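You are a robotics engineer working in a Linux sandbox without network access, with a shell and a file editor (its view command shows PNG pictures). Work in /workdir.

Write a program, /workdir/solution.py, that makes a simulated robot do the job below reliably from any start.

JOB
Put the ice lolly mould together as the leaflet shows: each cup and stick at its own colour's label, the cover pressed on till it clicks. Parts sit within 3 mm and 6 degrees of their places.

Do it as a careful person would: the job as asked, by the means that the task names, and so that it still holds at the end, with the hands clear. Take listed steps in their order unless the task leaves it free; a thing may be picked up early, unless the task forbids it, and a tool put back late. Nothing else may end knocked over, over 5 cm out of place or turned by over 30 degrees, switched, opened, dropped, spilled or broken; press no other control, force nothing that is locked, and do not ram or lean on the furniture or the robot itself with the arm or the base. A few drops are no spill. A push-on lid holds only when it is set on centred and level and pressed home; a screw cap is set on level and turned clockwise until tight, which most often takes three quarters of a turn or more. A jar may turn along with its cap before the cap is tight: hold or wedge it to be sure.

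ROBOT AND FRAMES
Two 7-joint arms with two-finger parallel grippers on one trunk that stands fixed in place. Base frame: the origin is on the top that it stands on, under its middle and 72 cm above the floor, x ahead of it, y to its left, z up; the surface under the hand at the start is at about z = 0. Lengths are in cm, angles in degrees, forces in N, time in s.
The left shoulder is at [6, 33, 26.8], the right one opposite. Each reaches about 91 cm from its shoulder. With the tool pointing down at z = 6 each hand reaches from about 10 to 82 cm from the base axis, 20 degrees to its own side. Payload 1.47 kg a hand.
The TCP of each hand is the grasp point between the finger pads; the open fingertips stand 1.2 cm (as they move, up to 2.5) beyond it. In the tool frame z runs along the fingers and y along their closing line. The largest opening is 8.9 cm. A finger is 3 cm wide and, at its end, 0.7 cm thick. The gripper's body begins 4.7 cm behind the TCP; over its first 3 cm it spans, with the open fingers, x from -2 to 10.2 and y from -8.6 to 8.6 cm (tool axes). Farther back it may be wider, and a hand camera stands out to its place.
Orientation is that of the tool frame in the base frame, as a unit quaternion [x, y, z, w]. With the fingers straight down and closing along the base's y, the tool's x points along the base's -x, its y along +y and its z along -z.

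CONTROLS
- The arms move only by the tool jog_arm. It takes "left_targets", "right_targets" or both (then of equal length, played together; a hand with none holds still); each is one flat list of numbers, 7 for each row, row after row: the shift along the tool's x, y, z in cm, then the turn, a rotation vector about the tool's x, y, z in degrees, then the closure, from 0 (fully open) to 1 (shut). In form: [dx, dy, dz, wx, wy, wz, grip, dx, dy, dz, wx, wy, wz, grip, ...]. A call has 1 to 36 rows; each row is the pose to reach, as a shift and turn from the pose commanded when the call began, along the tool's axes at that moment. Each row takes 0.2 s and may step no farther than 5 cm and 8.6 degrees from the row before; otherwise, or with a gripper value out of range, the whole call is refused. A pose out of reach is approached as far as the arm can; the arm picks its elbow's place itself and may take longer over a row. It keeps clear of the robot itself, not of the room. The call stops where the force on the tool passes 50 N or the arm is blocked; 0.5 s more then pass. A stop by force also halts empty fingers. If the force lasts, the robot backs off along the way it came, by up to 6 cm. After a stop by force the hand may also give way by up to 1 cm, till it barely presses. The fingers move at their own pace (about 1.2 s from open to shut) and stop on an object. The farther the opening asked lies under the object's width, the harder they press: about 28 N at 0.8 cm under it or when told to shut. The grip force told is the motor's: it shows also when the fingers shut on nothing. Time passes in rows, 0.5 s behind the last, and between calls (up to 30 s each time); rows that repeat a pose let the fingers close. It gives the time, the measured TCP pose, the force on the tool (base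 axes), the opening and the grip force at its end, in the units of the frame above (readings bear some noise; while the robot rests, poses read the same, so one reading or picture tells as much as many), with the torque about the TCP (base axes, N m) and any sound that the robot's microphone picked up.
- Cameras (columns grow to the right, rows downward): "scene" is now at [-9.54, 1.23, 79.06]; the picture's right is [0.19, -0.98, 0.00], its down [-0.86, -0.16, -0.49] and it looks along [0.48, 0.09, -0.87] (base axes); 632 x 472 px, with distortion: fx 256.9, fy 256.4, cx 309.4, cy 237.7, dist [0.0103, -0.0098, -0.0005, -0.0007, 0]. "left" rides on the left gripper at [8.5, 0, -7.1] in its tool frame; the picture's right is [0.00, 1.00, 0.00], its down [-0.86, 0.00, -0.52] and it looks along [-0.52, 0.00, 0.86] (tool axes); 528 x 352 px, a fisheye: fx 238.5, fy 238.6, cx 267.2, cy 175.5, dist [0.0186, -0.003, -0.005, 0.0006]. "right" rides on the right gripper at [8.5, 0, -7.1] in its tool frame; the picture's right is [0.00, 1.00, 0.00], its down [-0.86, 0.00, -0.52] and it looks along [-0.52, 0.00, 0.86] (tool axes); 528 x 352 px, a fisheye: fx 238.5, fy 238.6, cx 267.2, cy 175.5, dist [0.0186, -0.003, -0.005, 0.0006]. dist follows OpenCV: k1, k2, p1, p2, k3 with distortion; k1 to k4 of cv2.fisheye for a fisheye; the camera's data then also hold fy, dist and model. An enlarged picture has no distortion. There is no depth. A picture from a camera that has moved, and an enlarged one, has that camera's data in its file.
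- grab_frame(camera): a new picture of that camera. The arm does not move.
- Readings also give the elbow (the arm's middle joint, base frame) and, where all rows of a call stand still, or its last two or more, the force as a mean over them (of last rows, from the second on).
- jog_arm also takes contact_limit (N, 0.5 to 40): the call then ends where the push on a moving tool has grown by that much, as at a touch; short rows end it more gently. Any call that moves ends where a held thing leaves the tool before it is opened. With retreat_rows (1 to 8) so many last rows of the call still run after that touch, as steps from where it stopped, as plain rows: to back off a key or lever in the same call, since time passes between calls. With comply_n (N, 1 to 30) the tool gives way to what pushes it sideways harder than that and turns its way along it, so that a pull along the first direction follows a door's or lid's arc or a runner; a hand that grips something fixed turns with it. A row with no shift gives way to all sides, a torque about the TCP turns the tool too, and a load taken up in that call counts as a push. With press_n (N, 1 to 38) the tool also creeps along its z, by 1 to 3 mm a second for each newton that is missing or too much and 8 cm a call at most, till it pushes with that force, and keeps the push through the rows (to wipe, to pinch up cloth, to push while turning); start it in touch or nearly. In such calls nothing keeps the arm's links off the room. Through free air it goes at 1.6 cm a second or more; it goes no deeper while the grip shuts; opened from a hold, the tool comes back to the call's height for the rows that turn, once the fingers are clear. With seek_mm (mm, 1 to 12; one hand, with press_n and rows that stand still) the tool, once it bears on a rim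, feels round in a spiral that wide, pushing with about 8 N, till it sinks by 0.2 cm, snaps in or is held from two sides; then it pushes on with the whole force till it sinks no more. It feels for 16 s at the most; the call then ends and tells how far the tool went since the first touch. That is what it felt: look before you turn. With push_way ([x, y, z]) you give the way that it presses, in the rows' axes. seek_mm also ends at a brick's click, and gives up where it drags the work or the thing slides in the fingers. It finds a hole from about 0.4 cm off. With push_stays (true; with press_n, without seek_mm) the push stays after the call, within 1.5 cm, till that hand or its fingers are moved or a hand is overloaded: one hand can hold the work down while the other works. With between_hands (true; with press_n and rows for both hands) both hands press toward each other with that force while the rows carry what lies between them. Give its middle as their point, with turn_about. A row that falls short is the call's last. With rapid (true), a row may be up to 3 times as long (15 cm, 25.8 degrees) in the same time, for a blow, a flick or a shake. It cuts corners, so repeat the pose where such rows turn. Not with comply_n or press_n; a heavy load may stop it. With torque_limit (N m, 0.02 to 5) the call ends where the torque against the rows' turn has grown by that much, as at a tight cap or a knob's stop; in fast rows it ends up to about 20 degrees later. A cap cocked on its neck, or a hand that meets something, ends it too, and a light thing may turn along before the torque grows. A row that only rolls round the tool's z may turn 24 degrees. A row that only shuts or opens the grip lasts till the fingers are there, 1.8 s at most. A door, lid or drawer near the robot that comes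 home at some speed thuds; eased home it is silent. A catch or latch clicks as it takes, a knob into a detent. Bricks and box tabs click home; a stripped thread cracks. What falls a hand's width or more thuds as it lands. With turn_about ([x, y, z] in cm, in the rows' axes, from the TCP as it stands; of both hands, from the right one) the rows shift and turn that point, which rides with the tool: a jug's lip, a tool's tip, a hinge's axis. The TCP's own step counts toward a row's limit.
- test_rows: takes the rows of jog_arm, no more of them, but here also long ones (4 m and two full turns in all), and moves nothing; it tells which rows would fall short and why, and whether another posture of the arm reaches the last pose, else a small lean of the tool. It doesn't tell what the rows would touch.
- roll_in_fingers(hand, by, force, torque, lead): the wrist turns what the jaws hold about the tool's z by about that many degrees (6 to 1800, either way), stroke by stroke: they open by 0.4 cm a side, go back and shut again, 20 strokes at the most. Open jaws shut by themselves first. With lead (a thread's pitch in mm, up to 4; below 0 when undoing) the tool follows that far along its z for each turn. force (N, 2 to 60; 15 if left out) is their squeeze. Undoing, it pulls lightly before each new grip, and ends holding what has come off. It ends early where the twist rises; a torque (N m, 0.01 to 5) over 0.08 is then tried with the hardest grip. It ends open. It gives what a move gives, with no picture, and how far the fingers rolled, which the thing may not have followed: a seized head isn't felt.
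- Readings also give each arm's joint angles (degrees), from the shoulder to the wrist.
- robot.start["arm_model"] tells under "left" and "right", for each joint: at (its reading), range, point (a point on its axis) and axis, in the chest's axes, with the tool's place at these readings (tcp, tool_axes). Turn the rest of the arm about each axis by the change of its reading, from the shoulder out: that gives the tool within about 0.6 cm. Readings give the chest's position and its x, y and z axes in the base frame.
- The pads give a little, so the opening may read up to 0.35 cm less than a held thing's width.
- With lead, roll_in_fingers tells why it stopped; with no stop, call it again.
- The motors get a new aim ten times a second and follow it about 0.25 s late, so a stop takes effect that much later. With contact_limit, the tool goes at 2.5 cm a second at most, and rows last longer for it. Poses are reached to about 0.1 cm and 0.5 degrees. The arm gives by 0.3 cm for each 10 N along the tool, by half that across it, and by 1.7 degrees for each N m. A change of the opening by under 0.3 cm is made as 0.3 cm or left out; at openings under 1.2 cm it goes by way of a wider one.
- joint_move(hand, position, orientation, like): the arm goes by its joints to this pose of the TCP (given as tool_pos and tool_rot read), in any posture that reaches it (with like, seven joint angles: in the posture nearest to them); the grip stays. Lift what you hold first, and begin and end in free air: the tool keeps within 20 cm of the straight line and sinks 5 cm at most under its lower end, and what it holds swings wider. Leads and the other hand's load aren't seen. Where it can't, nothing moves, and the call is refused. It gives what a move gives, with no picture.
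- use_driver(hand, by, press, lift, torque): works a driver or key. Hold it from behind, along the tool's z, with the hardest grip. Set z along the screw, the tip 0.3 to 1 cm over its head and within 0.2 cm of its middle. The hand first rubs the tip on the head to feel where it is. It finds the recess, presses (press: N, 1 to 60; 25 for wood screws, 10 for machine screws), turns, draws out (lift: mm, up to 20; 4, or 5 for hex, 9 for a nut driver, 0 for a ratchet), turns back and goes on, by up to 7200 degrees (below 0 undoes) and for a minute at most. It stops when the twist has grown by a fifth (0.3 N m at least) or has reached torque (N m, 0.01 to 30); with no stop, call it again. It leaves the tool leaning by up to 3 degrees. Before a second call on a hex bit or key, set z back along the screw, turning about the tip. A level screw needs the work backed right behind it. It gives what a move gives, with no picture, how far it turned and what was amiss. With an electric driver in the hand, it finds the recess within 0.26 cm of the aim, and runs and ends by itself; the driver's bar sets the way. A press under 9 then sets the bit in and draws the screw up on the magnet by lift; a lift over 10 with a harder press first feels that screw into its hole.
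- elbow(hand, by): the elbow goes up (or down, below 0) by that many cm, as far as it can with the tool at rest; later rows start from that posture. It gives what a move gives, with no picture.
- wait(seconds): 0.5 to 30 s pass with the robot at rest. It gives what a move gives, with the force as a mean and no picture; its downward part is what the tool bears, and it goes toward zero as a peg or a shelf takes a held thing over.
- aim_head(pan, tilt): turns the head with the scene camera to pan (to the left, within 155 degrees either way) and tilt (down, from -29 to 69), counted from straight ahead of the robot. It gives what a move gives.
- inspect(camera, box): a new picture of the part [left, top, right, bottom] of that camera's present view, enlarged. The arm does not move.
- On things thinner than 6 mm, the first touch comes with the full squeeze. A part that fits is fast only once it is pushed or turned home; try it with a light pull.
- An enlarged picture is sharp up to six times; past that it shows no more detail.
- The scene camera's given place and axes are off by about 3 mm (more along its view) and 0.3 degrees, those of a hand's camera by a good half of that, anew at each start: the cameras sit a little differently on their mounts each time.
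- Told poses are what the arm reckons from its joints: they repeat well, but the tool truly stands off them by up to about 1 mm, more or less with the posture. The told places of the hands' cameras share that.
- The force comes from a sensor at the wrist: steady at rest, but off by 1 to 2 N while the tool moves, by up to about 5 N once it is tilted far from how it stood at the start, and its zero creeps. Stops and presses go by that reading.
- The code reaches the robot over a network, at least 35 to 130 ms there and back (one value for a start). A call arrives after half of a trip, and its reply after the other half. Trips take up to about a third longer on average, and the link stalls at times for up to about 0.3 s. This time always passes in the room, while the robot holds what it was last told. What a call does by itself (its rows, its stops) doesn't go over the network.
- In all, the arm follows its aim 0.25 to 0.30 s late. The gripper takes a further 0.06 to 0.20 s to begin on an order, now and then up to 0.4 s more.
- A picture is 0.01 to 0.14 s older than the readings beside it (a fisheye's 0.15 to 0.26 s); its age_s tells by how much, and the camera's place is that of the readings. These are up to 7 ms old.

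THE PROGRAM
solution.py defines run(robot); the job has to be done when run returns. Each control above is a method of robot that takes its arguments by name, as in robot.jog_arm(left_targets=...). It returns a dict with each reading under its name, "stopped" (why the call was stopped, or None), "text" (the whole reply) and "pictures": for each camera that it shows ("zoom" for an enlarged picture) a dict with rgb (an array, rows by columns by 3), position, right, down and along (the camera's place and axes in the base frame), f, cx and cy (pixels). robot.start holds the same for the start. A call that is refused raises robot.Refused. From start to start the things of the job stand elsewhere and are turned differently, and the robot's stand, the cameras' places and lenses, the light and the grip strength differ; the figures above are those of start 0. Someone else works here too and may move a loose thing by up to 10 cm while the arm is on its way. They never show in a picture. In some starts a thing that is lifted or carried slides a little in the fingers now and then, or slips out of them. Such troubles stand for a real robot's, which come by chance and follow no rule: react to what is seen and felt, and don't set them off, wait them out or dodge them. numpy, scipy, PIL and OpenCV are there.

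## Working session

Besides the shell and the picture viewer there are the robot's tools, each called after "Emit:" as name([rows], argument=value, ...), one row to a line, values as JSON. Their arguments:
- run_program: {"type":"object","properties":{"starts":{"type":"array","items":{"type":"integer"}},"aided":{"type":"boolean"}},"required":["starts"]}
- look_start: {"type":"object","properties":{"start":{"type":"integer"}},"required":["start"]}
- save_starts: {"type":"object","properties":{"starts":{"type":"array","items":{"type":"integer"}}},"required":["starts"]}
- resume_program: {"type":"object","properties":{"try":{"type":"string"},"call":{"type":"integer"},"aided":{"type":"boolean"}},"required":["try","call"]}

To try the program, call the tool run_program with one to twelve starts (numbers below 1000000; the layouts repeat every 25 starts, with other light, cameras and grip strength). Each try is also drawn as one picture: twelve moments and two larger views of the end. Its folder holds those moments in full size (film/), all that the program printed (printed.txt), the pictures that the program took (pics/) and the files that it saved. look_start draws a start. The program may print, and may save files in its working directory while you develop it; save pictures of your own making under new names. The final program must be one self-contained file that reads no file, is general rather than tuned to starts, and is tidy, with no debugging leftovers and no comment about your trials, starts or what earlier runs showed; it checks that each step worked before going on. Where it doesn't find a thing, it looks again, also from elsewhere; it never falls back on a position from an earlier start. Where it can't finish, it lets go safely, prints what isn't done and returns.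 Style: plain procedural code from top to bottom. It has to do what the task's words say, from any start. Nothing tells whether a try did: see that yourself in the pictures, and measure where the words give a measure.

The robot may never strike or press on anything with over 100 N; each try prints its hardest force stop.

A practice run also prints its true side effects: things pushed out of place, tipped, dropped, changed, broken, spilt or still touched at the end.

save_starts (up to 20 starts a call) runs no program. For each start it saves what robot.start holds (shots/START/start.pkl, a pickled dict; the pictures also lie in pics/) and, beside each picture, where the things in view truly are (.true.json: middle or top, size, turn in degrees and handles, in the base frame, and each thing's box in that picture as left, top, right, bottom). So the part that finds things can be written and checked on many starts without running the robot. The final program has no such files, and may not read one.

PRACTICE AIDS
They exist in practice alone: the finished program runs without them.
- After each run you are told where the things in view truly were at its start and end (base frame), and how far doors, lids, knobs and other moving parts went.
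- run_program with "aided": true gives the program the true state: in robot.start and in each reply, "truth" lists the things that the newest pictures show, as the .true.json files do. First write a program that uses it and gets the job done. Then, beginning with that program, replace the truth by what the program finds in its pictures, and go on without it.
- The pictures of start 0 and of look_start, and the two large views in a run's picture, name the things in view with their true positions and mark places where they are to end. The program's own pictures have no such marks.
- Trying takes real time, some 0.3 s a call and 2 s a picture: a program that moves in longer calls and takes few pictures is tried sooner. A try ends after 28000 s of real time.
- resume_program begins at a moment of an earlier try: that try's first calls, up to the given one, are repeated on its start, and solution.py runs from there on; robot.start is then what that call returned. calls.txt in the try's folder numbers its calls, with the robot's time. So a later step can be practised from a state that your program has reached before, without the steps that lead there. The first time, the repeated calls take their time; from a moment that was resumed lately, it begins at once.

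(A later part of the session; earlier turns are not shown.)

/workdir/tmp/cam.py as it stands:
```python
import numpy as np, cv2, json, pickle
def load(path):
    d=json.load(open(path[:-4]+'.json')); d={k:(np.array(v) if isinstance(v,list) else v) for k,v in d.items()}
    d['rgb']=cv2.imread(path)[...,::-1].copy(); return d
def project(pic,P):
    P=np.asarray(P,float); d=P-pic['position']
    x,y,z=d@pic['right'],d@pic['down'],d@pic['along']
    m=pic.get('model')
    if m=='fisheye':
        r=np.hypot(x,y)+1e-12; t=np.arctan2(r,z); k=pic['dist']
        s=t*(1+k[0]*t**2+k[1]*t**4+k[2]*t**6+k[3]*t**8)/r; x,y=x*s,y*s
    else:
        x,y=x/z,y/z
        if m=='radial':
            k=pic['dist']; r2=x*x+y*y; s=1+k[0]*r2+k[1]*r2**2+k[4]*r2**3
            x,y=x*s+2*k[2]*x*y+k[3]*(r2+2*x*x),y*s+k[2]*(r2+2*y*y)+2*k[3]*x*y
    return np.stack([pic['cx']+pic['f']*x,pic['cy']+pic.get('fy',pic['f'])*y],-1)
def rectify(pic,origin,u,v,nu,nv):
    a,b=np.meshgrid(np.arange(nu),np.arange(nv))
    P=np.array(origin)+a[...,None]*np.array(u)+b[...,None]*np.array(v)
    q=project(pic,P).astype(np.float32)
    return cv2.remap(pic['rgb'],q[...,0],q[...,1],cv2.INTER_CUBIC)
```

```bash
cd /workdir; cat src/p5_looking.py src/p6_task.py
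```

```text
# ---------------------------------------------------------------- looking

DOWN = turn(x=180)
SURE = 0.55  # a thing is taken as seen when this share of its edges is found


def calibrate(hand):
    """How far a hand's camera is off its told place, from where it sees the fingers."""
    fingers, share = fit(rig['lenses'][hand], [(finger_shape(width(hand)), shift(), 'dark')], tool(hand), tool(hand),
                         [0.3, 0.3, 0.3, 0.02, 0.02, 0.02], reach=0.5)
    return (inverse(tool(hand)) @ fingers)[:3, 3] * (share > 0.25)


def take_picture(camera, centre=None, radius=0.0):
    """A new picture; with `centre`, an enlarged one of what lies within `radius` of it."""
    if centre is None:
        picture = dict(call('grab_frame', camera=camera)['pictures'][camera])
    else:
        lens = rig['lenses'][camera]
        if camera in HANDS:
            centre = carry(rig[camera]['tool'] @ inverse(tool(camera)), centre)
        size = np.array(lens['rgb'].shape[1::-1])
        half = min(lens['f'] * np.arctan2(radius, np.linalg.norm(centre - lens['position'])), size.min() / 2)
        half = half * (size / size.min() if camera == 'scene' else 1)
        middle = np.clip(project(lens, centre), half, size - half)
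        box = np.r_[middle - half, middle + half].round().astype(int).tolist()
        picture = dict(call('inspect', camera=camera, box=box)['pictures']['zoom'])
    if camera in HANDS:
        picture['position'] = picture['position'] - tool(camera)[:3, :3] @ rig[camera]['offset']
    return balanced(picture, rig['gains'][camera])


def close_up(camera, name, pose):
    """An enlarged picture of a thing that is at this pose."""
    shape = SHAPES[kind_of(name)]
    return take_picture(camera, carry(pose, middle_of(shape)), np.linalg.norm(np.ptp(corners_of(shape), axis=0)) / 2)


def shape_of(name, pose):
    if name == 'rack' and 'cover' in mounted:
        return COVERED_RACK
    if kind_of(name) == 'stick' and slope(pose[:3, 2]) < 30:
        return SLOTTED_STICK
    return SHAPES[kind_of(name)]


def pieces_of(name, pose):
    """The pieces that a thing is recognised by; the rack's include the coloured parts in it."""
    parts = [part for part in mounted if name == 'rack' and colour_of(part)]
    return [(shape_of(name, pose), shift(), colour_of(name))] + [
        (shape_of(part, pose), places[part], colour_of(part)) for part in parts]


def low_hands():
    return [(hand_shape(width(hand)), tool(hand)) for hand in HANDS if tool(hand)[2, 3] < 55]


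def screens(name, pose):
    """The shapes and poses of all that may hide a thing which is at this pose."""
    poses = {part: at for part, at in things.items() if part not in [name] + mounted * (name == 'rack')}
    poses.update({part: tool(hand) @ held for hand, (part, held) in loads.items() if part != name})
    return [(SHAPES[kind_of(part)], at) for part, at in poses.items() if apart(at, pose)[0] < 30] + low_hands()


def nearest_way_round(pose, like):
    """The parts look the same after half a turn about their own z."""
    return min(pose, pose @ turn(z=180), key=lambda option: apart(option, like)[1])


def note(name, pose):
    things[name] = pose
    if name == 'rack':
        things.update({part: pose @ places[part] for part in mounted})


def refit(picture, name, pose, reach, freely=False):
    """Fits a thing to its edges. Unless it lies askew, it may only slide and turn about the vertical."""
    middle = shift(*carry(pose, middle_of(shape_of(name, pose))))
    spread = [0.7, 0.7, 0.7, 8, 8, 8] if freely or name in askew else [3, 3, 0.1, 0.15, 0.15, 20]
    return fit(picture, pieces_of(name, pose), pose, middle, spread, screens(name, pose), reach)


def likeliest(fits):
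    return max(fits, key=lambda result: result[1], default=(None, 0.0))


def measure(picture, name):
    """Measures exactly where a thing is, in an enlarged picture."""
    pose, share = likeliest(refit(picture, name, things[name], reach) for reach in (0.5, 1.0))
    if share < SURE:
        raise Setback(f'the {name} has been moved')
    note(name, pose)


def lookalikes(name):
    """The shapes and poses of all that may be mistaken for a thing: drawings, labels, and things of its colour."""
    names = ['leaflet'] + ['rack', 'wood stand'] * (name == 'cover')
    names += [part for part in PARTS if colour_of(name) and colour_of(part) == colour_of(name)]
    found = [(SHAPES[kind_of(part)], things[part]) for part in names if part != name and part in things.keys() - lost]
    if name in places and colour_of(name):
        found.append((LABEL, things['rack'] @ shift(places[name][0, 3])))
    return found


def is_in_view(picture, name, pose):
    corners = carry(pose, corners_of(shape_of(name, pose)))
    return (in_frame(picture, project(picture, corners)).mean() > 0.7
            and screened(picture['position'], corners, screens(name, pose)).mean() < 0.55)


def is_plausible(picture, name, pose):
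    """Whether a thing at this pose would be on the table and in good view, with no lookalike in its place."""
    middle = carry(pose, middle_of(shape_of(name, pose)))
    if name in places and colour_of(name) and slope(pose[:3, 2]) < 30:
        if (np.abs(carry(inverse(things['rack']), middle)) < (12, 4.4, RACK_TOP)).all():
            return False  # nothing stands within the rack but in its holes
    x, y, _ = carry(inverse(rig['table']), middle)
    return (-TABLE_SIZE[0] < x < 0 < y < TABLE_SIZE[1] and is_in_view(picture, name, pose)
            and not screened(picture['position'], middle[None], lookalikes(name), -1.0)[0])


def locate(picture, name):
    """Seeks a thing all over a picture. Gives its likeliest pose and the share of its edges that show there."""
    if kind_of(name) in OUTLINES:
        starts = [pose for _, pose in large_guesses(picture, kind_of(name))[:4]]
        starts += [pose @ resting('cover', DOWN) for pose in starts if name == 'cover']
    else:
        starts = []
        for options in small_guesses(picture, colour_of(name)):
            least = max(0.3, options[0][0] - 0.12)
            starts += [pose for overlap, kind, pose in options if kind == kind_of(name) and overlap > least][:4]
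    starts = [pose for pose in starts if is_plausible(picture, name, pose)]
    if name in lost:
        starts += [things['rack'] @ place for part, place in places.items()
                   if kind_of(part) == kind_of(name) and part not in mounted]
    if name in things:
        starts = [things[name]] * (name not in lost) + [nearest_way_round(pose, things[name]) for pose in starts]
    pose, share = likeliest(refit(picture, name, pose, 1.0) for pose in starts)
    if name == 'rack' and 0.4 < share < 0.9:  # its row of holes also fits when it is one hole off
        others = [refit(picture, name, pose @ shift(side * (HOLES[1] - HOLES[0])), 1.0) for side in (-1, 1)]
        return likeliest([(pose, share)] + [(moved, found - 0.08) for moved, found in others])
    return pose, share


def patch_view(picture, name, last):
    """Where a picture shows a part's colour: the eye, rays, weights and free lengths that `askew_guesses` takes.

    Much else is as pale as the cover, so that is sought only round the spot where it last was.
    """
    chances = ramp(np.linalg.norm(GRID - last[:2], axis=-1), 25 if name == 'cover' else 1e3, 0) ** 3
    found = patch_rays(picture, colour_of(name) or 'pale', lookalikes(name) + low_hands(), chances, rig['random'])
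    if not found:
        return None
    eye, (rays, weights) = picture['position'], found
    lengths = free_lengths(eye, rays, screens(name, shift(*spot_of(eye, rays))))
    return eye, rays, weights, np.where(weights > 0, np.inf, np.minimum(lengths, eye[2] / -rays[:, 2]))


def spot_of(eye, rays, *_):
    return eye - rays.mean(0) * (eye[2] - 4) / rays[:, 2].mean()


def locate_askew(picture, name, views):
    """Seeks a part that may lie anyhow, from its patches in several views, and fits it in the newest picture."""
    fits = [(score, *refit(picture, name, pose, 0.6, True))
            for score, pose in askew_guesses(kind_of(name), views, rig['random'])[:8]
            if score > 0.5 and is_in_view(picture, name, pose)]
    return max(fits, key=lambda result: 2 * result[0] + result[2], default=(0.0, None, 0.0))[1:]


def sight(picture, name):
    """Finds a thing anew where it should show, and tells whether it still is about where it was."""
    pose, share = locate(picture, name)
    if share < SURE:
        lost.add(name)
        raise Setback(f'the {name} is not where it was')
    distance, angle = apart(pose, things[name])
    note(name, pose)
    return distance < 2.5 and angle < 20


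def loose_things():
    return [name for name in ['rack', 'wood stand', *PARTS] if name not in mounted + [held for held, _ in loads.values()]]


def look_round(picture, name):
    """Notes where the things near one are, and those not found so far, as far as the picture shows them well."""
    for neighbour in loose_things():
        known = things.get(neighbour)
        if known is None or neighbour != name and apart(known, things[name])[0] < 22:
            pose, share = locate(picture, neighbour)
            if share > 0.68 and (known is None or apart(pose, known)[0] < 14):
                note(neighbour, pose)


def go_and_look(poses, hands):
    """Brings the hand that gets there most easily to one of these poses; gives that hand, if there is one."""
    ways = [[pose] for pose in poses]
    for hand in sorted(hands, key=lambda hand: best_way(hand, ways, width(hand), loads.get(hand), mate=[])[0]):
        if start_way(hand, ways, width(hand)) is not None:
            return hand
    return None


def recognise(name, pictures):
    """Notes where a thing rests, if one of the pictures shows that; gives the share of its edges that were found."""
    if name in lost:
        askew.discard(name)
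    pose, share = likeliest(locate(picture, name) for picture in pictures)
    if share > SURE:
        note(name, pose)
        lost.discard(name)
    return share


def survey(needed):
    """Looks over the table for all loose things, and then from nearer till the needed one is made out well."""
    park_empty_hands()
    last = things[needed][:3, 3] * [1, 1, 0] if needed in things else np.array([35.0, 0, 0])
    pictures = [take_picture('scene', carry(rig['table'], [-40, y, 3]), 32) for y in (25, 55, 85)]
    shares = {name: recognise(name, pictures) for name in loose_things()}
    if shares[needed] > (0.8 + 0.03 * rig['setbacks'] if needed in PARTS else SURE) and not misses:
        return
    views = [view for view in (patch_view(picture, needed, last) for picture in pictures) if view][:1]
    spots = [carry(rig['table'], [x, y, 0]) for x in (-28, -52) for y in (18, 42, 66, 90)]
    spots = sorted([last] + spots, key=lambda spot: np.linalg.norm(spot - last))
    for look in range(12):
        spot = spot_of(*views[-1]) if views and look % 4 < 3 else spots.pop(0) if spots else last
        spot = spot[:2] + rig['random'].uniform(-6, 6, 2) * (look > 0)
        hand = go_and_look([shift(*spot, 26) @ turn(z=yaw) @ DOWN for yaw in range(0, 360, 45)], list(loads) or HANDS)
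        if hand:
            picture = take_picture(hand)
            share, view = recognise(needed, [picture]), patch_view(picture, needed, last)
            views += [view] if view else []
            if view and len(views) > 1:
                pose, askew_share = locate_askew(picture, needed, views[-3:])
                if askew_share > max(share + 0.08, 0.7):
                    things[needed], share = pose, askew_share
                    askew.add(needed)
                    lost.discard(needed)
            if share > 0.7:
                return
    if needed in lost or needed not in things:
        raise Setback(f'the {needed} is nowhere to be seen')


def read_labels(picture):
    """Notes where each part belongs, if the picture shows the four labels; tells whether it does."""
    rack = things['rack']
    side = np.sign(carry(inverse(rack), picture['position'])[1])
    spots = carry(rack, [[(hole + x, side * LABEL_Y, LABEL_Z + z) for x in np.linspace(-1.4, 1.4, 9)
                          for z in (-0.3, 0, 0.3)] for hole in HOLES])
    pixels = project(picture, spots)
    hidden = screened(picture['position'], spots.reshape(-1, 3), screens('rack', rack)).reshape(len(HOLES), -1)
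    shown = in_frame(picture, pixels) & ~hidden
    matches = {colour: (read(tint(picture, colour), pixels) * shown).mean(1) for colour in COLOURS}
    order = max(itertools.permutations(COLOURS), key=lambda order: sum(matches[c][k] for k, c in enumerate(order)))
    own = sorted(matches[colour][k] for k, colour in enumerate(order))
    if own[1] < 0.2 or sum(own) < 0.8 * np.sum(list(matches.values())):
        return False
    places['cover'] = shift(z=RACK_TOP)
    for colour, hole in zip(order, HOLES):
        places[colour + ' cup'] = shift(hole, 0, RACK_TOP - CUP_RIM)
        places[colour + ' stick'] = shift(hole, 0, RACK_TOP + COVER_TOP - BLADE)
    rig['labelled'] = rack
    note('rack', rack)
    return True


def find_places():
    """The labels are on one long side of the rack: tries the head's camera, then a hand's from either side."""
    picture = close_up('scene', 'rack', things['rack'])
    if read_labels(picture):
        return
    near = np.sign(carry(inverse(things['rack']), picture['position'])[1])
    for side in (-near, near):
        poses = [things['rack'] @ shift(y=side * LABEL_Y) @ turn(z=90 * side + yaw) @ shift(out, 0, 20) @ DOWN
                 for yaw in (-20, 0, 20) for out in rig['random'].uniform([0, 3], [3, 6])]
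        hand = go_and_look(poses, HANDS)
        if hand:
            sight(take_picture(hand), 'rack')
            if read_labels(close_up(hand, 'rack', things['rack'])):
                return
    raise Setback('the labels cannot be read')

# ---------------------------------------------------------------- handling the parts

# How each kind of part may be held by its top: a cost, the width that the fingers close on, and the point between them.
TOP_GRIPS = {'cup': ((0, 5.5, shift(z=7.5)), (8, 3.3, shift(z=7.5) @ turn(z=90))),
             'cover': ((0, 5.6, shift(z=1.8)), (3, 5.6, shift(x=-3, z=1.8)), (3, 5.6, shift(x=3, z=1.8))),
             'stick': ((0, 1.0, shift(z=7.2) @ turn(z=90)), (8, 2.2, shift(z=7.2)))}
# How it may be held when it lies: a cost, its axes along which the fingers may close, and the block between them.
SIDE_GRIPS = {'cup': ((0, (0, 1), block(1.22, 2.22, 0.2, 4.6)), (8, (0, 1), block(1.65, 2.75, CUP_RIM, CUP_TOP)),
                      (20, (2,), block(1.0, 2.0, 0, CUP_TOP))),
              'cover': [(0, (1, 2), block(2, 2.8, COVER_FOOT, COVER_TOP, x=x)) for x in (-7, 7)]
              + [(0, (1,), block(1.1, 2.4, 0, COVER_FOOT, x=x)) for x in PINS],
              'stick': ((0, (0, 1), block(0.15, 0.65, 0.3, 4.7)), (8, (0, 1), block(0.5, 1.1, 6.0, STICK_TOP)),
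                        (16, (2,), block(1.4, 2.2, BLADE, GUARD_TOP)), (20, (1,), block(0.7, 2.4, BLADE, GUARD_TOP)))}
< truncated lines 300-440 >
...go(hand):
    name, held = loads.pop(hand)
    things[name] = tool(hand) @ held
    set_opening(hand, width(hand) + PLAY)


def way_out(name):
    """The level step that takes a part farthest from its neighbours."""
    points = filling(name, things[name])
    steps = np.array([carry(turn(z=yaw), [PULL, 0, 0]) for yaw in range(0, 360, 30)])
    gaps = gaps_to(points + np.linspace(0.2 * steps, steps, 5)[:, :, None], things.keys() - {name}).min(2)
    merits = np.minimum(gaps, 5).sum(0) - np.linalg.norm(points.mean(0) + steps - WITHIN_REACH, axis=1) / 3
    return steps[np.argmax(merits + rig['random'].uniform(0, rig['setbacks'] / 2, len(steps)))]


def draw_out(hand, name):
    """Draws a gripped part sideways till there is nothing above it that it could hook."""
    sweep, step = filling(name, things[name]) + np.arange(2, 8)[:, None, None] * UP, way_out(name)
    share = next((share for share in (0, 0.3, 0.6) if gaps_to(sweep + share * step, things.keys() - {name}).min() > 0.3), 1)
    if share:
        slide(hand, shift(*share * step + 0.3 * UP) @ tool(hand), 0.5, contact_limit=TOUCH)


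def pull_clear(name):
    """Pulls a part over the table and away from its neighbours, with the shut fingertips on its top."""
    points, middle = filling(name, things[name]), carry(things[name], middle_of(SHAPES[kind_of(name)]))
    if points[:, 2].min() > 1.5 or kind_of(name) == 'stick' and is_upright(things[name]):
        return
    step = way_out(name)
    touches = [shift(*middle[:2], points[:, 2].max()) @ turn(z=heading(step) + yaw) @ DOWN @ turn(y=lean)
               @ shift(z=-tip_reach(0)) for lean in (0, -20, 20) for yaw in range(0, 360, 45)]
    ways = [line(shift(z=CARRY - 3) @ touch, touch, 3) + [shift(*step) @ touch] for touch in touches]
    hand = min(HANDS, key=lambda hand: best_way(hand, ways, 0, None, name, [])[0])
    best = start_way(hand, ways, 0, name)
    if best is None:
        return
    before = things[name]
    stayed = sight(take_picture(hand), name)
    lost.add(name)
    if stayed:
        touch = shift(*(things[name] - before)[:2, 3]) @ touches[best]
        set_opening(hand, 0)
        reply = slide(hand, shift(z=0.5 - points[:, 2].max()) @ touch, 0.5, contact_limit=TOUCH)
        if reply['stopped'] and tool(hand)[2, 3] < touch[2, 3] + 0.8:
            slide(hand, shift(*step) @ tool(hand), 0.4, press_n=2 * TOUCH, push_way=(-tool(hand)[2, :3]).tolist())
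        rise(hand)


def pick_up(name):
    for _, hand, across, opening, grips, extra in picking_plans(name) if len(misses) < 4 else ():
        best = start_way(hand, [picking_way(name, grip) for grip in grips], opening, name, extra)
        if best is not None:
            break
    else:
        del misses[:-1]
        if rig['setbacks']:
            pull_clear(name)
        lost.add(name)
        raise Setback(f'there was no room to grip the {name}')
    set_opening(hand, opening)
    picture = take_picture(hand)
    stayed = sight(picture, name)
    look_round(picture, name)
    *_, near, goal = picking_way(name, grips[best])
    if not stayed or not is_free(hand, goal, name):
        raise Setback(f'the {name} or a thing near it has been moved')
    misses.append(goal)
    lost.add(name)
    slide(hand, shift(z=max(LOOSE_TOP + 3 - near[2, 3], 0)) @ near)
    feel_way(hand, near, name)
    measure(close_up(hand, name, things[name]), name)
    *_, near, goal = picking_way(name, grips[best])
    slide(hand, near)
    feel_way(hand, goal, name)
    close_on(hand, name, grips[best], across)
    misses.clear()
    lost.discard(name)
    askew.discard(name)
    if not is_upright(things[name]):
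        draw_out(hand, name)
    if slope(things.pop(name)[:3, 2]) > 5:
        slide(hand, shift(*(near - goal)[:3, 3]) @ tool(hand), 0.5, contact_limit=2 * TOUCH)
    rise(hand, CARRY)


def check_grip(hand, camera):
    """Measures how a part sits in the fingers, between whose flats it may have slid and turned."""
    name, held = loads[hand]
    picture, pads = close_up(camera, name, tool(hand) @ held), tool(hand) @ shift(z=1.5)
    hands = [(hand_shape(width(side)), tool(side)) for side in {hand, camera}]

    def fit_from(pose, *stages):
        for slack, reach in stages:
            pose, share = fit(picture, [(SHAPES[kind_of(name)], shift(), colour_of(name))], pose, pads,
                              [0.1 * slack, 0.3, 0.1 * slack, 0.5, slack, 1.5], hands, reach)
        return share, pose

    share, pose = fit_from(tool(hand) @ held, (0.5, 0.5), (2.5, 0.25))
    if share < 0.85:
        starts = [shift(z=-slid) @ pads @ turn(y=tilt) @ inverse(pads) @ pose
                  for slid in (0, 0.7, 1.5) for tilt in (0, -6, 6, -15, 15)]
        share, pose = max([(share + 0.06, pose)] + [fit_from(start, (6, 0.6), (2.5, 0.25)) for start in starts],
                          key=lambda result: result[0])
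    if share < SURE:
        return False
    loads[hand] = name, inverse(tool(hand)) @ pose
    if apart(loads[hand][1], held)[1] > 9:
        raise Setback(f'the {name} has turned in the fingers')
    return True


def hand_over(giver):
    """Turns a part upright in the air, holding it out toward the other hand, which takes it by its top."""
    taker, (name, held), random = other(giver), loads[giver], rig['random']
    across, grips = usual_grips(name)
    if not leaves_top_free(name, inverse(held), width(giver)):
        set_down(giver)
        raise Setback(f'the {name} has to be gripped anew to pass it on')

    def approaches(spot):
        return [line(spot @ grip @ shift(z=-7), spot @ grip, 3) for grip in grips]

    tilt = max(slope((DOWN @ held)[:3, 2]) / 2, 45)
    spots = [shift(*random.uniform([24, -15, 22], [42, 15, 30])) @ turn(z=random.uniform(0, 360))
             @ turn(y=random.uniform(-tilt, tilt)) for _ in range(240)]
    spots = sorted(spots, key=lambda spot: (spot @ inverse(held))[1, 2] * rig[giver]['point'][0, 1])[:80]
    offers = [line(spot @ inverse(held), spot @ inverse(held) @ shift(z=-6), 2) for spot in spots]
    giving, postures = rate_ways(giver, offers, width(giver), loads[giver], None, [], 10)
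    taking = rate_ways(taker, sum(map(approaches, spots), []), across + PLAY, None, None, [], 10)[0]
    costs = {k: giving[k] + best_way(taker, approaches(spots[k]), across + PLAY, mate=postures[k, :1])[0]
             for k in np.argsort(giving + taking.reshape(-1, 2).min(1))[:12]}
    best = min(costs, key=costs.get)
    if not np.isfinite(costs[best]):
        set_down(giver)
        raise Setback(f'the {name} has to be gripped anew to pass it on')
    park(taker, postures[best])
    travel(giver, postures[best, 0])
    set_opening(taker, across + PLAY)
    best = start_way(taker, approaches(tool(giver) @ held), across + PLAY)
    if best is None:
        raise Setback(f'the {taker} hand cannot get at the {name}')
    if not check_grip(giver, taker):
        raise Setback(f'the {taker} hand does not see the {name}')
    goal = tool(giver) @ loads[giver][1] @ grips[best]
    slide(taker, goal @ shift(z=-4))
    feel_way(taker, goal, name)
    close_on(taker, name, grips[best], across)
    del loads[giver]
    set_opening(giver, width(giver) + PLAY)
    slide(giver, tool(giver) @ shift(z=-6))


def put_in(hand):
    """Takes the held part to its place and lowers it till it bears on something."""
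    name, held = loads[hand]
    kind, ways = kind_of(name), placing_ways(name, inverse(held))
    best = start_way(hand, ways, width(hand) + PLAY)
    if best is None:
        set_down(hand)
        raise Setback(f'the {name} has to be gripped anew to reach its place')
    seat = ways[best][-1] @ held
    seen = check_grip(hand, hand)
    if not sight(take_picture(hand), 'rack'):
        raise Setback('the rack has been moved')

    def tool_at(height):
        goal = nearest_way_round(things['rack'] @ places[name], seat)
        return shift(z=height - goal[2, 3]) @ goal @ inverse(loads[hand][1])

    if kind == 'cover':
        measure(close_up(hand, 'rack', things['rack']), 'rack')
    slide(hand, tool_at(CARRY))
    slide(hand, tool_at(HOVER[kind]), 0.5, contact_limit=TOUCH)
    if kind != 'cover':
        measure(take_picture(hand, carry(seat, [0, 0, 7]), 9), 'rack')
        slide(hand, tool_at(HOVER[kind]))
    slide(hand, tool_at(seat[2, 3] - 0.2), 0.3, contact_limit=2 * TOUCH if kind == 'cover' else TOUCH)
    lacking = (tool(hand) @ loads[hand][1])[2, 3] - seat[2, 3]
    if lacking > (0.7 if kind == 'cover' else 1.2):
        if not seen or rig['setbacks'] % 3 == 2:
            set_down(hand)
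        raise Setback(f'the {name} stopped {lacking:.1f} cm short of its place')
    let_go(hand)
    rise(hand, CARRY)
    return hand


def set_down(hand):
    """Sets the held part on a free patch of the table, where both hands reach it."""
    name, held = loads[hand]
    rise(hand, CARRY)
    bulk = np.vstack([hand_spheres(width(hand))[:, :3], filling(name, held)])
    stance = tool(hand) if slope(tool(hand)[:3, 2]) > 115 else DOWN
    stance = shift(*-(stance @ held)[:2, 3], -carry(stance, bulk)[:, 2].min()) @ stance
    lengths = {'leaflet': 24, 'rack': 12, 'cover': 12, 'wood stand': 10}
    taken = [carry(pose, np.linspace([-1, 0, 0], [1, 0, 0], 9) * lengths.get(part, 0)) for part, pose in things.items()]
    taken = np.vstack(taken + [(0, 0, 0), (12, 0, 0), (12, 33, 0), (12, -33, 0)])
    spots = carry(rig['table'], [(x, y, 0) for x in range(-62, -15, 4) for y in range(14, 107, 4)])
    merits = np.minimum(cdist(spots, taken).min(1), 18) - np.linalg.norm(spots - WITHIN_REACH, axis=1) / 6
    goals = [shift(*spot) @ turn(z=yaw) @ stance for spot in spots[np.argsort(-merits)[:3]] for yaw in (0, 90, 180, 270)]
    start_way(hand, [line(shift(z=CARRY) @ goal, shift(z=1) @ goal, 3) for goal in goals], width(hand) + PLAY)
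    slide(hand, shift(z=-1 - carry(tool(hand), bulk)[:, 2].min()) @ tool(hand), 0.5, contact_limit=TOUCH)
    let_go(hand)
    lost.add(name)
    rise(hand)


def look_at_place(name):
    """Brings a hand over a part's place and finds the rack from there; gives that hand."""
    above = things['rack'] @ places[name] @ shift(z=CARRY - 4)
    hand = go_and_look([above @ grip for grip in usual_grips(name)[1]], HANDS)
    if not hand:
        raise Setback(f'no hand gets over the place of the {name}')
    if not sight(take_picture(hand), 'rack'):
        lost.add(name)
        raise Setback('the rack has been moved')
    return hand


def press_cover(hand):
    """Presses on the middle of the cover with the shut fingers, harder and harder, till it clicks."""
    set_opening(hand, 0)
    height = RACK_TOP + COVER_TOP + tip_reach(0)
    top = nearest_way_round(things['rack'] @ shift(z=height) @ DOWN, tool(hand))
    slide(hand, shift(z=3) @ top)
    slide(hand, shift(z=-0.3) @ top, 0.3, contact_limit=TOUCH)
    if abs(tool(hand)[2, 3] - height - 0.15) < 0.3 + 0.05 * rig['setbacks']:  # else it is not on its pins
        for _ in range(10):
            if has_clicked() or slide(hand, shift(z=-0.25) @ rig[hand]['aim'])['stopped']:
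                break
    rise(hand, CARRY)
    if not has_clicked():
        lost.update(('rack', 'cover'))
        raise Setback('the cover has not clicked')


def has_clicked():
    return any('snap' in sound or 'click' in sound for sound in sounds)


def check_place(hand, name):
    """Measures whether a cup or stick sits in its place."""
    picture = take_picture(hand, carry(things['rack'] @ places[name], [0, 0, 5]), 13)
    rack, share = refit(picture, 'rack', things['rack'], 0.5)
    if share < SURE:
        lost.update(('rack', name))
        raise Setback('the rack has been moved')
    note('rack', rack)
    seat = rack @ places[name]
    pose, share = fit(picture, pieces_of(name, seat), seat, seat @ shift(z=6), [0.3, 0.3, 0.3, 3, 3, 5],
                      screens(name, seat))
    distance, angle = apart(pose @ shift(z=4.5), seat @ shift(z=4.5))
    if share < 0.45 or distance > 0.55 or angle > 6:
        things[name] = pose
        lost.update([name] * (share < 0.45))
        raise Setback(f'the {name} does not sit in its place')


def is_about_in_place(name):
    seat = things['rack'] @ places[name]
    distance, angle = apart(nearest_way_round(things[name], seat) @ shift(z=4.5), seat @ shift(z=4.5))
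    return distance < 0.9 and angle < 10


def mount(name):
    """One attempt to bring a part to its place, from whatever state an earlier attempt has left."""
    for needed in ['rack'] + [name] * (not loads):
        if needed in lost or needed not in things:
            survey(needed)
    if np.greater(apart(things['rack'], rig['labelled']), (12, 35)).any():  # its two ends look alike
        find_places()
    if not loads and is_about_in_place(name):
        hand = look_at_place(name)
    else:
        if not loads:
            pick_up(name)
        for hand, (_, held) in list(loads.items()):
            if slope((DOWN @ held)[:3, 2]) > 50:
                hand_over(hand)
        hand = put_in(*loads)
    if name != 'cover':
        check_place(hand, name)
    elif not has_clicked():
        press_cover(hand)
    mounted.append(name)
    note('rack', things['rack'])


def persist(step, *arguments):
    """Tries a step again after a setback, with the hands lifted clear."""
    for rig['setbacks'] in itertools.count():
        try:
            return step(*arguments)
        except Setback as setback:
            if rig['setbacks'] >= PATIENCE:
                raise
            print(f'Trying again: {setback}.')
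        for hand in HANDS:
            with contextlib.suppress(Setback):
                rise(hand, CARRY)


def get_bearings():
    """With the arms out of the way, finds the leaflet, the loose things and the labels."""
    park_empty_hands()
    recognise('leaflet', [take_picture('scene')])
    if 'leaflet' not in things:
        raise Setback('the leaflet is nowhere to be seen')
    survey('rack')
    find_places()


def run(robot):
    now.update(robot.start)
    gains = {camera: white_balance(picture) for camera, picture in now['pictures'].items()}
    lenses = {camera: balanced(picture, gains[camera]) for camera, picture in now['pictures'].items()}
    rig.update(robot=robot, random=np.random.default_rng(0), gains=gains, lenses=lenses)
    for hand in HANDS:
        rig[hand] = model_arm(hand)
        rig[hand].update(aim=tool(hand), closure=0.0, offset=calibrate(hand))
    overview = dict(rig['lenses']['scene'])
    rig['table'] = find_table(overview)
    recognise('leaflet', [overview])
    try:
        persist(get_bearings)
        for name in PARTS:
            persist(mount, name)
    except Setback as setback:
        print(f'Giving up: {setback}. Not in place:', ', '.join(name for name in PARTS if name not in mounted))
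    with contextlib.suppress(Setback):
        for hand in list(loads):
            set_down(hand)
    with contextlib.suppress(Setback):
        park_empty_hands()
```

```bash
cd /workdir; cat tmp/dev.py tmp/wrap.py build.sh; sed -n 80,260p runs/036_start1041/calls.txt | tr '\n' ';'
```

```text
import sys,json,pickle,glob,time,os
sys.path.insert(0,'/workdir/tmp')
for f in sorted(glob.glob('/workdir/src/p[0-9]*.py')): exec(compile(open(f).read(),f,'exec'))
from cam import load, rectify
def truth_things(s):
    T={}
    for c in ['scene','left','right']:
        for t in json.load(open(f'/workdir/shots/{s}/pics/000_{c}.true.json'))['things']: T[t['name']]=t
    return true_poses(T.values())
def true_poses(things):
    out={}
    for t in things:
        w=t['name'].split(); kind=w[-1]; name=(w[0]+' '+kind) if kind in('cup','stick') else 'wood stand' if kind=='stand' else kind
        out[name]=shift(*t['centre'])@turn(z=t['yaw'])@turn(y=-t['tilt'])@shift(z=-t['size'][2]/2)
        if t['tilt']==0: out[name][2,3]=t['foot_top_z'][0]
    return out
def start_of(s): return pickle.load(open(f'/workdir/shots/{s}/start.pkl','rb'))
def draw_hulls(im,pic,shape,pose,col=(0,255,255),k=1):
    for s in shape['solids']:
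        px=(project(pic,carry(pose,s['points']))+.5)*k-.5
        cv2.polylines(im,[np.round(cv2.convexHull(px.astype(np.float32))*16).astype(np.int32)],True,col,1,cv2.LINE_AA,4)
    for l in shape['loops']:
        cv2.polylines(im,[np.round(((project(pic,carry(pose,l))+.5)*k-.5)*16).astype(np.int32)],True,col,1,cv2.LINE_AA,4)
def montage(ims,n,out='/workdir/tmp/a.png'):
    h=max(i.shape[0] for i in ims); w=max(i.shape[1] for i in ims); o=[]
    for i in ims:
        c=np.zeros((h,w,3),np.uint8); c[:i.shape[0],:i.shape[1]]=i; o.append(c)
    while len(o)%n: o.append(o[0]*0)
    cv2.imwrite(out,np.vstack([np.hstack(o[i:i+n]) for i in range(0,len(o),n)])[...,::-1])
def show_fit(pic,shape,pose,colour=None,others=(),k=1):
    im=cv2.resize(pic['rgb'].astype(np.uint8),None,fx=k,fy=k,interpolation=cv2.INTER_CUBIC)
    pts,out,rim=edge_points(pic,shape,pose,others)
    if len(pts)==0: return im
    px=project(pic,carry(pose,pts)); n=project(pic,carry(pose,pts+.01*out))-px; n/=np.linalg.norm(n,axis=1,keepdims=True)
    off,cl=edge_offsets(pic,px,n,3,colour,rim)
    for p,o,c,nn in zip(px,off,cl,n):
        col=(0,255,255) if abs(o)<1.5 and c>.3 else (255,0,0) if c>.3 else (0,0,255)
        cv2.circle(im,tuple(np.round(((p+.5)*k-.5)*16).astype(int)),16,col,-1,cv2.LINE_AA,4)
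    return im
def tool_of(pic):
    R=np.stack([pic['right'],pic['down'],pic['along']],1); C=np.array([[0,1,0],[-.8557,0,-.5175],[-.5175,0,.8557]]).T
    T=np.eye(4); T[:3,:3]=R@C.T; T[:3,3]=pic['position']-T[:3,:3]@[8.5,0,-7.1]; return T
def desc(p): return f'{np.round(p[:3,3],2)} yaw {heading(p[:3,0]):.2f} tilt {slope(p[:3,2]):.2f}'
def frames(run):
    out=[]; f=open(sorted(glob.glob(f'/workdir/runs/{run}*/frames.pkl'))[0],'rb')
    while True:
        try: d=pickle.load(f)
        except Exception: break
        d['picture']['rgb']=cv2.imdecode(d['picture'].pop('png'),1); out.append(d)
    return out
def restore(d):
    for g,k in ((things,'things'),(loads,'loads'),(places,'places'),(now,'now'),(rig,'rig')):
        g.clear(); g.update(d[k])
    mounted[:]=d['mounted']; lost.clear(); lost.update(d['lost']); sounds[:]=d['sounds']; askew.clear(); askew.update(d.get('askew',()))
    return dict(d['picture'],rgb=d['picture']['rgb'].astype(np.float32))

# ================= development wrapper =================
import pickle, time, traceback, builtins
_log = open('log.txt', 'w'); _frames = open('frames.pkl', 'wb'); _S = {'n': 0, 'pic': 0, 'truth': {}, 'last': None}
def _say(*a): builtins.print(*a, file=_log, flush=True)
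def print(*a): builtins.print(f"[{_S['n']}]", *a); _say('##', *a)
def _true(items):
    out = {}
    for t in items or []:
        w = t['name'].split(); kind = w[-1]
        name = (w[0] + ' ' + kind) if kind in ('cup', 'stick') else 'wood stand' if kind == 'stand' else kind
        out[name] = shift(*t['centre']) @ turn(z=t['yaw']) @ turn(y=-t['tilt']) @ shift(z=-t['size'][2] / 2)
        if t['tilt'] == 0: out[name][2, 3] = t['foot_top_z'][0]
    return out
def _d(p): return 'None' if p is None else f'({p[0,3]:.2f} {p[1,3]:.2f} {p[2,3]:.2f} yaw {heading(p[:3,0]):.1f} tilt {slope(p[:3,2]):.1f})'
def _err(name, pose):
    t = _S['truth'].get(name)
    if t is None or pose is None: return ''
    e = (pose @ shift(z=4.2))[:3, 3] - (t @ shift(z=4.2))[:3, 3] if kind_of(name) in ('cup', 'stick') else pose[:3, 3] - t[:3, 3]
    return f'err {e[0]:.2f} {e[1]:.2f} {e[2]:.2f} ang {apart(nearest_way_round(pose, t), t)[1]:.1f} truetilt {slope(t[:3,2]):.0f}'
_call = call
def call(control, **arguments):
    _S['n'] += 1; t0 = time.time()
    try: r = _call(control, **arguments)
    except Blocked as e:
        h = arguments.get('hand'); _say(_S['n'], 'REFUSED', control, h, h and joints(h).round().astype(int).tolist(), '->', np.round(arguments.get('like', [])).astype(int).tolist(), np.round(arguments.get('position', []), 1), str(e)[20:80]); raise
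    if 'truth' in r and control in ('grab_frame', 'inspect'): _S['truth'] = _true(r['truth'])
    hand = arguments.get('hand') or ('left' if 'left_targets' in arguments else 'right' if 'right_targets' in arguments else None)
    if hand:
        extra = ''
        if control == 'joint_move': extra = f"dq {np.abs(joints(hand) - arguments['like']).max():.0f}"
        if 'contact_limit' in arguments: extra = 'guarded'
        if control == 'joint_move':
            c = shift(*arguments['position']); c[:3, :3] = Rotation.from_quat(arguments['orientation']).as_matrix()
        else:
            row = arguments[hand + '_targets'][-7:]; c = _S.get(hand, tool(hand)) @ shift(*row[:3]) @ turn(*row[3:6])
        if r['stopped']: c = tool(hand)
        _S[hand] = c
        if apart(tool(hand), c)[0] > 0.15 or apart(tool(hand), c)[1] > 0.8: extra += f" off {(tool(hand) - c)[:3, 3].round(2)} {turn_of(tool(hand) @ inverse(c)).round(1)}"
        _say(f"{_S['n']} t{now['time_s']:.0f} {control} {hand} {_d(tool(hand))} w {width(hand)} F {now[hand + '_wrist_force']} q {joints(hand).round().astype(int).tolist()} {extra}",
             (r['stopped'] or '')[:70], [l for l in r['text'].splitlines() if l.startswith('heard')] or '')
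    return r
_take = take_picture
def take_picture(camera, centre=None, radius=0.0):
    p = _take(camera, centre, radius); _S['pic'] += 1
    _say(f"{_S['n']} picture #{_S['pic']} {camera} {'zoom' if centre is not None else 'wide'} f {p['f']:.0f}")
    q = {k: v for k, v in p.items() if k != 'rgb'}; q['png'] = cv2.imencode('.png', p['rgb'].astype(np.uint8))[1]
    pickle.dump({'n': _S['n'], 'camera': camera, 'picture': q, 'things': things, 'loads': loads, 'mounted': mounted, 'places': places, 'lost': lost, 'askew': askew, 'sounds': sounds,
                 'now': {k: v for k, v in now.items() if k not in ('pictures',)}, 'truth': _S['truth'],
                 'rig': {k: v for k, v in rig.items() if k not in ('robot', 'lenses')}}, _frames); _frames.flush()
    return p
_locate = locate
def locate(picture, name):
    t0 = time.time(); _S['in'] = 1; pose, share = _locate(picture, name); _S['in'] = 0
    if share > 0.3 or name == _S.get('name'): _say(f'      locate {name} {_d(pose)} share {share:.2f} {_err(name, pose)} {time.time() - t0:.1f}s')
    return pose, share
_refit = refit
def refit(picture, name, pose, reach, freely=False):
    new, share = _refit(picture, name, pose, reach, freely)
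    if not _S.get('in'): _say(f'      refit {name} {_d(new)} share {share:.2f} moved {apart(new, pose)[0]:.2f} {apart(new, pose)[1]:.1f} {_err(name, new)}')
    return new, share
_fit = fit
def fit(picture, pieces, pose, frame, spread, others=(), reach=0.6):
    new, share = _fit(picture, pieces, pose, frame, spread, others, reach); colour = pieces[0][2]
    if spread[0] not in (3, 0.7):
        step = inverse(pose) @ new
        _say(f'      fit {colour} {_d(new)} share {share:.2f} step {step[:3,3].round(2)} {turn_of(step).round(1)}', _err(_S.get('name'), new))
    return new, share
_la = locate_askew
def locate_askew(picture, name, views):
    t0 = time.time(); _S['in'] = 1; pose, share = _la(picture, name, views); _S['in'] = 0
    _say(f'      ASKEW {name} views {len(views)} {_d(pose)} share {share:.2f} {_err(name, pose)} {time.time() - t0:.1f}s'); return pose, share
def _wrap(fn):
    f = globals()[fn]
    def g(*a):
        if fn == 'mount': _S['name'] = a[0]
        _say(f'--- {fn}', *[x for x in a if isinstance(x, str)]); return f(*a)
    globals()[fn] = g
for _f in ('mount', 'pick_up', 'hand_over', 'put_in', 'set_down', 'survey', 'press_cover', 'check_place', 'find_places', 'check_grip', 'pull_clear'): _wrap(_f)
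_run = run
def run(robot):
    t0 = time.time(); _S['truth'] = _true(robot.start.get('truth'))
    pickle.dump(robot.start, open('start.pkl', 'wb'))
    try: _run(robot)
    except Exception: _say(traceback.format_exc()); print('CRASH', traceback.format_exc().splitlines()[-1])
    _say('places', {k: v[0, 3] for k, v in places.items()})
    print('mounted', len(mounted), 'pictures', _S['pic'], 'real', round(time.time() - t0), 'sim', now['time_s'])
#!/bin/sh
# build.sh [dev-wrapper ...] : concatenates the sources into solution.py
cd /workdir
{ first=1; for f in src/p[0-9]*.py "$@"; do [ $first = 1 ] || echo; first=0; cat $f; done; } > solution.py
python -c "import ast;ast.parse(open('solution.py').read())" && wc -l solution.py
80 189.4 s jog_arm;81 192.0 s jog_arm;82 193.7 s jog_arm;83 196.1 s jog_arm;84 203.6 s joint_move;85 205.2 s joint_move;86 205.3 s inspect;87 205.6 s grab_frame;88 209.7 s jog_arm;89 212.6 s jog_arm;90 212.7 s inspect;91 214.1 s jog_arm;92 220.7 s jog_arm;93 222.2 s jog_arm;94 223.6 s jog_arm;95 223.7 s inspect;96 233.8 s joint_move;97 234.9 s jog_arm;98 235.0 s grab_frame;99 237.0 s jog_arm;100 240.1 s jog_arm;101 240.2 s inspect;102 241.4 s jog_arm;103 244.0 s jog_arm;104 245.7 s jog_arm;105 248.1 s jog_arm;106 256.5 s joint_move;107 256.6 s inspect;108 256.9 s grab_frame;109 258.3 s inspect;110 261.2 s jog_arm;111 263.4 s jog_arm;112 266.7 s jog_arm;113 268.2 s jog_arm;114 270.2 s jog_arm;115 272.2 s jog_arm;116 273.2 s jog_arm;117 276.1 s jog_arm;118 276.9 s jog_arm;119 277.8 s jog_arm;120 278.6 s jog_arm;121 279.9 s jog_arm;122 285.8 s jog_arm;123 288.1 s joint_move;124 289.5 s joint_move;125 290.9 s joint_move;126 296.4 s inspect;127 296.5 s inspect;128 296.6 s inspect;129 313.8 s joint_move;130 316.0 s joint_move;131 316.1 s grab_frame;132 324.9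 s joint_move;133 326.6 s jog_arm;134 326.6 s grab_frame;135 330.0 s jog_arm;136 330.0 s inspect;137 331.1 s jog_arm;138 333.6 s jog_arm;139 335.3 s jog_arm;140 338.1 s jog_arm;141 344.8 s joint_move;142 346.2 s joint_move;143 346.3 s inspect;144 346.5 s grab_frame;145 349.0 s jog_arm;146 351.6 s jog_arm;147 351.7 s inspect;148 353.4 s jog_arm;149 358.7 s jog_arm;150 360.3 s jog_arm;151 361.6 s jog_arm;152 361.7 s inspect;153 380.4 s joint_move;154 382.1 s joint_move;155 383.7 s joint_move;156 388.5 s inspect;157 388.6 s inspect;158 388.7 s inspect;159 403.2 s joint_move;160 404.3 s joint_move;161 405.9 s joint_move;162 407.1 s joint_move;163 407.2 s grab_frame;164 415.5 s joint_move;165 417.4 s joint_move;166 417.5 s grab_frame;167 431.6 s joint_move;168 433.1 s joint_move;169 434.3 s joint_move;170 435.8 s joint_move;171 437.4 s joint_move;172 439.1 s joint_move;173 440.3 s jog_arm;174 440.4 s grab_frame;175 442.9 s jog_arm;176 445.8 s jog_arm;177 445.9 s inspect;178 446.9 s jog_arm;179 449.0 s jog_arm;180 450.2 s jog_arm;181 451.8 s jog_arm;182 453.5 s joint_move;183 455.6 s joint_move;184 457.7 s joint_move;185 459.1 s joint_move;186 461.3 s joint_move;187 462.7 s joint_move;188 464.2 s joint_move;189 465.6 s joint_move;190 471.3 s inspect;191 471.4 s inspect;192 471.5 s inspect;193 489.4 s joint_move;194 492.2 s joint_move;195 492.3 s grab_frame;196 507.7 s joint_move;197 509.4 s joint_move;198 509.5 s inspect;199 509.6 s inspect;200 509.7 s inspect;201 539.8 s inspect;202 539.9 s inspect;203 540.0 s inspect;204 569.0 s inspect;205 569.1 s inspect;206 569.2 s inspect;207 597.7 s inspect;208 597.8 s inspect;209 598.0 s inspect;210 622.9 s inspect;211 622.9 s inspect;212 623.0 s inspect;213 643.6 s inspect;214 643.7 s inspect;215 643.8 s inspect;216 668.3 s inspect;217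 668.4 s inspect;218 668.5 s inspect;219 691.5 s inspect;220 691.6 s inspect;221 691.7 s inspect;222 714.6 s inspect;223 714.8 s inspect;224 714.8 s inspect;225 730.2 s joint_move;226 731.8 s joint_move;227 731.9 s grab_frame;228 740.9 s joint_move;229 742.5 s joint_move;230 747.7 s inspect;231 747.8 s inspect;232 747.9 s inspect;233 773.1 s inspect;234 773.2 s inspect;235 773.3 s inspect;236 794.1 s inspect;237 794.2 s inspect;238 794.3 s inspect;239 824.4 s inspect;240 824.5 s inspect;241 824.6 s inspect;242 834.3 s joint_move;243 834.4 s grab_frame;244 841.8 s joint_move;245 844.2 s joint_move;246 844.3 s grab_frame;247 856.8 s joint_move;248 859.2 s joint_move;
```

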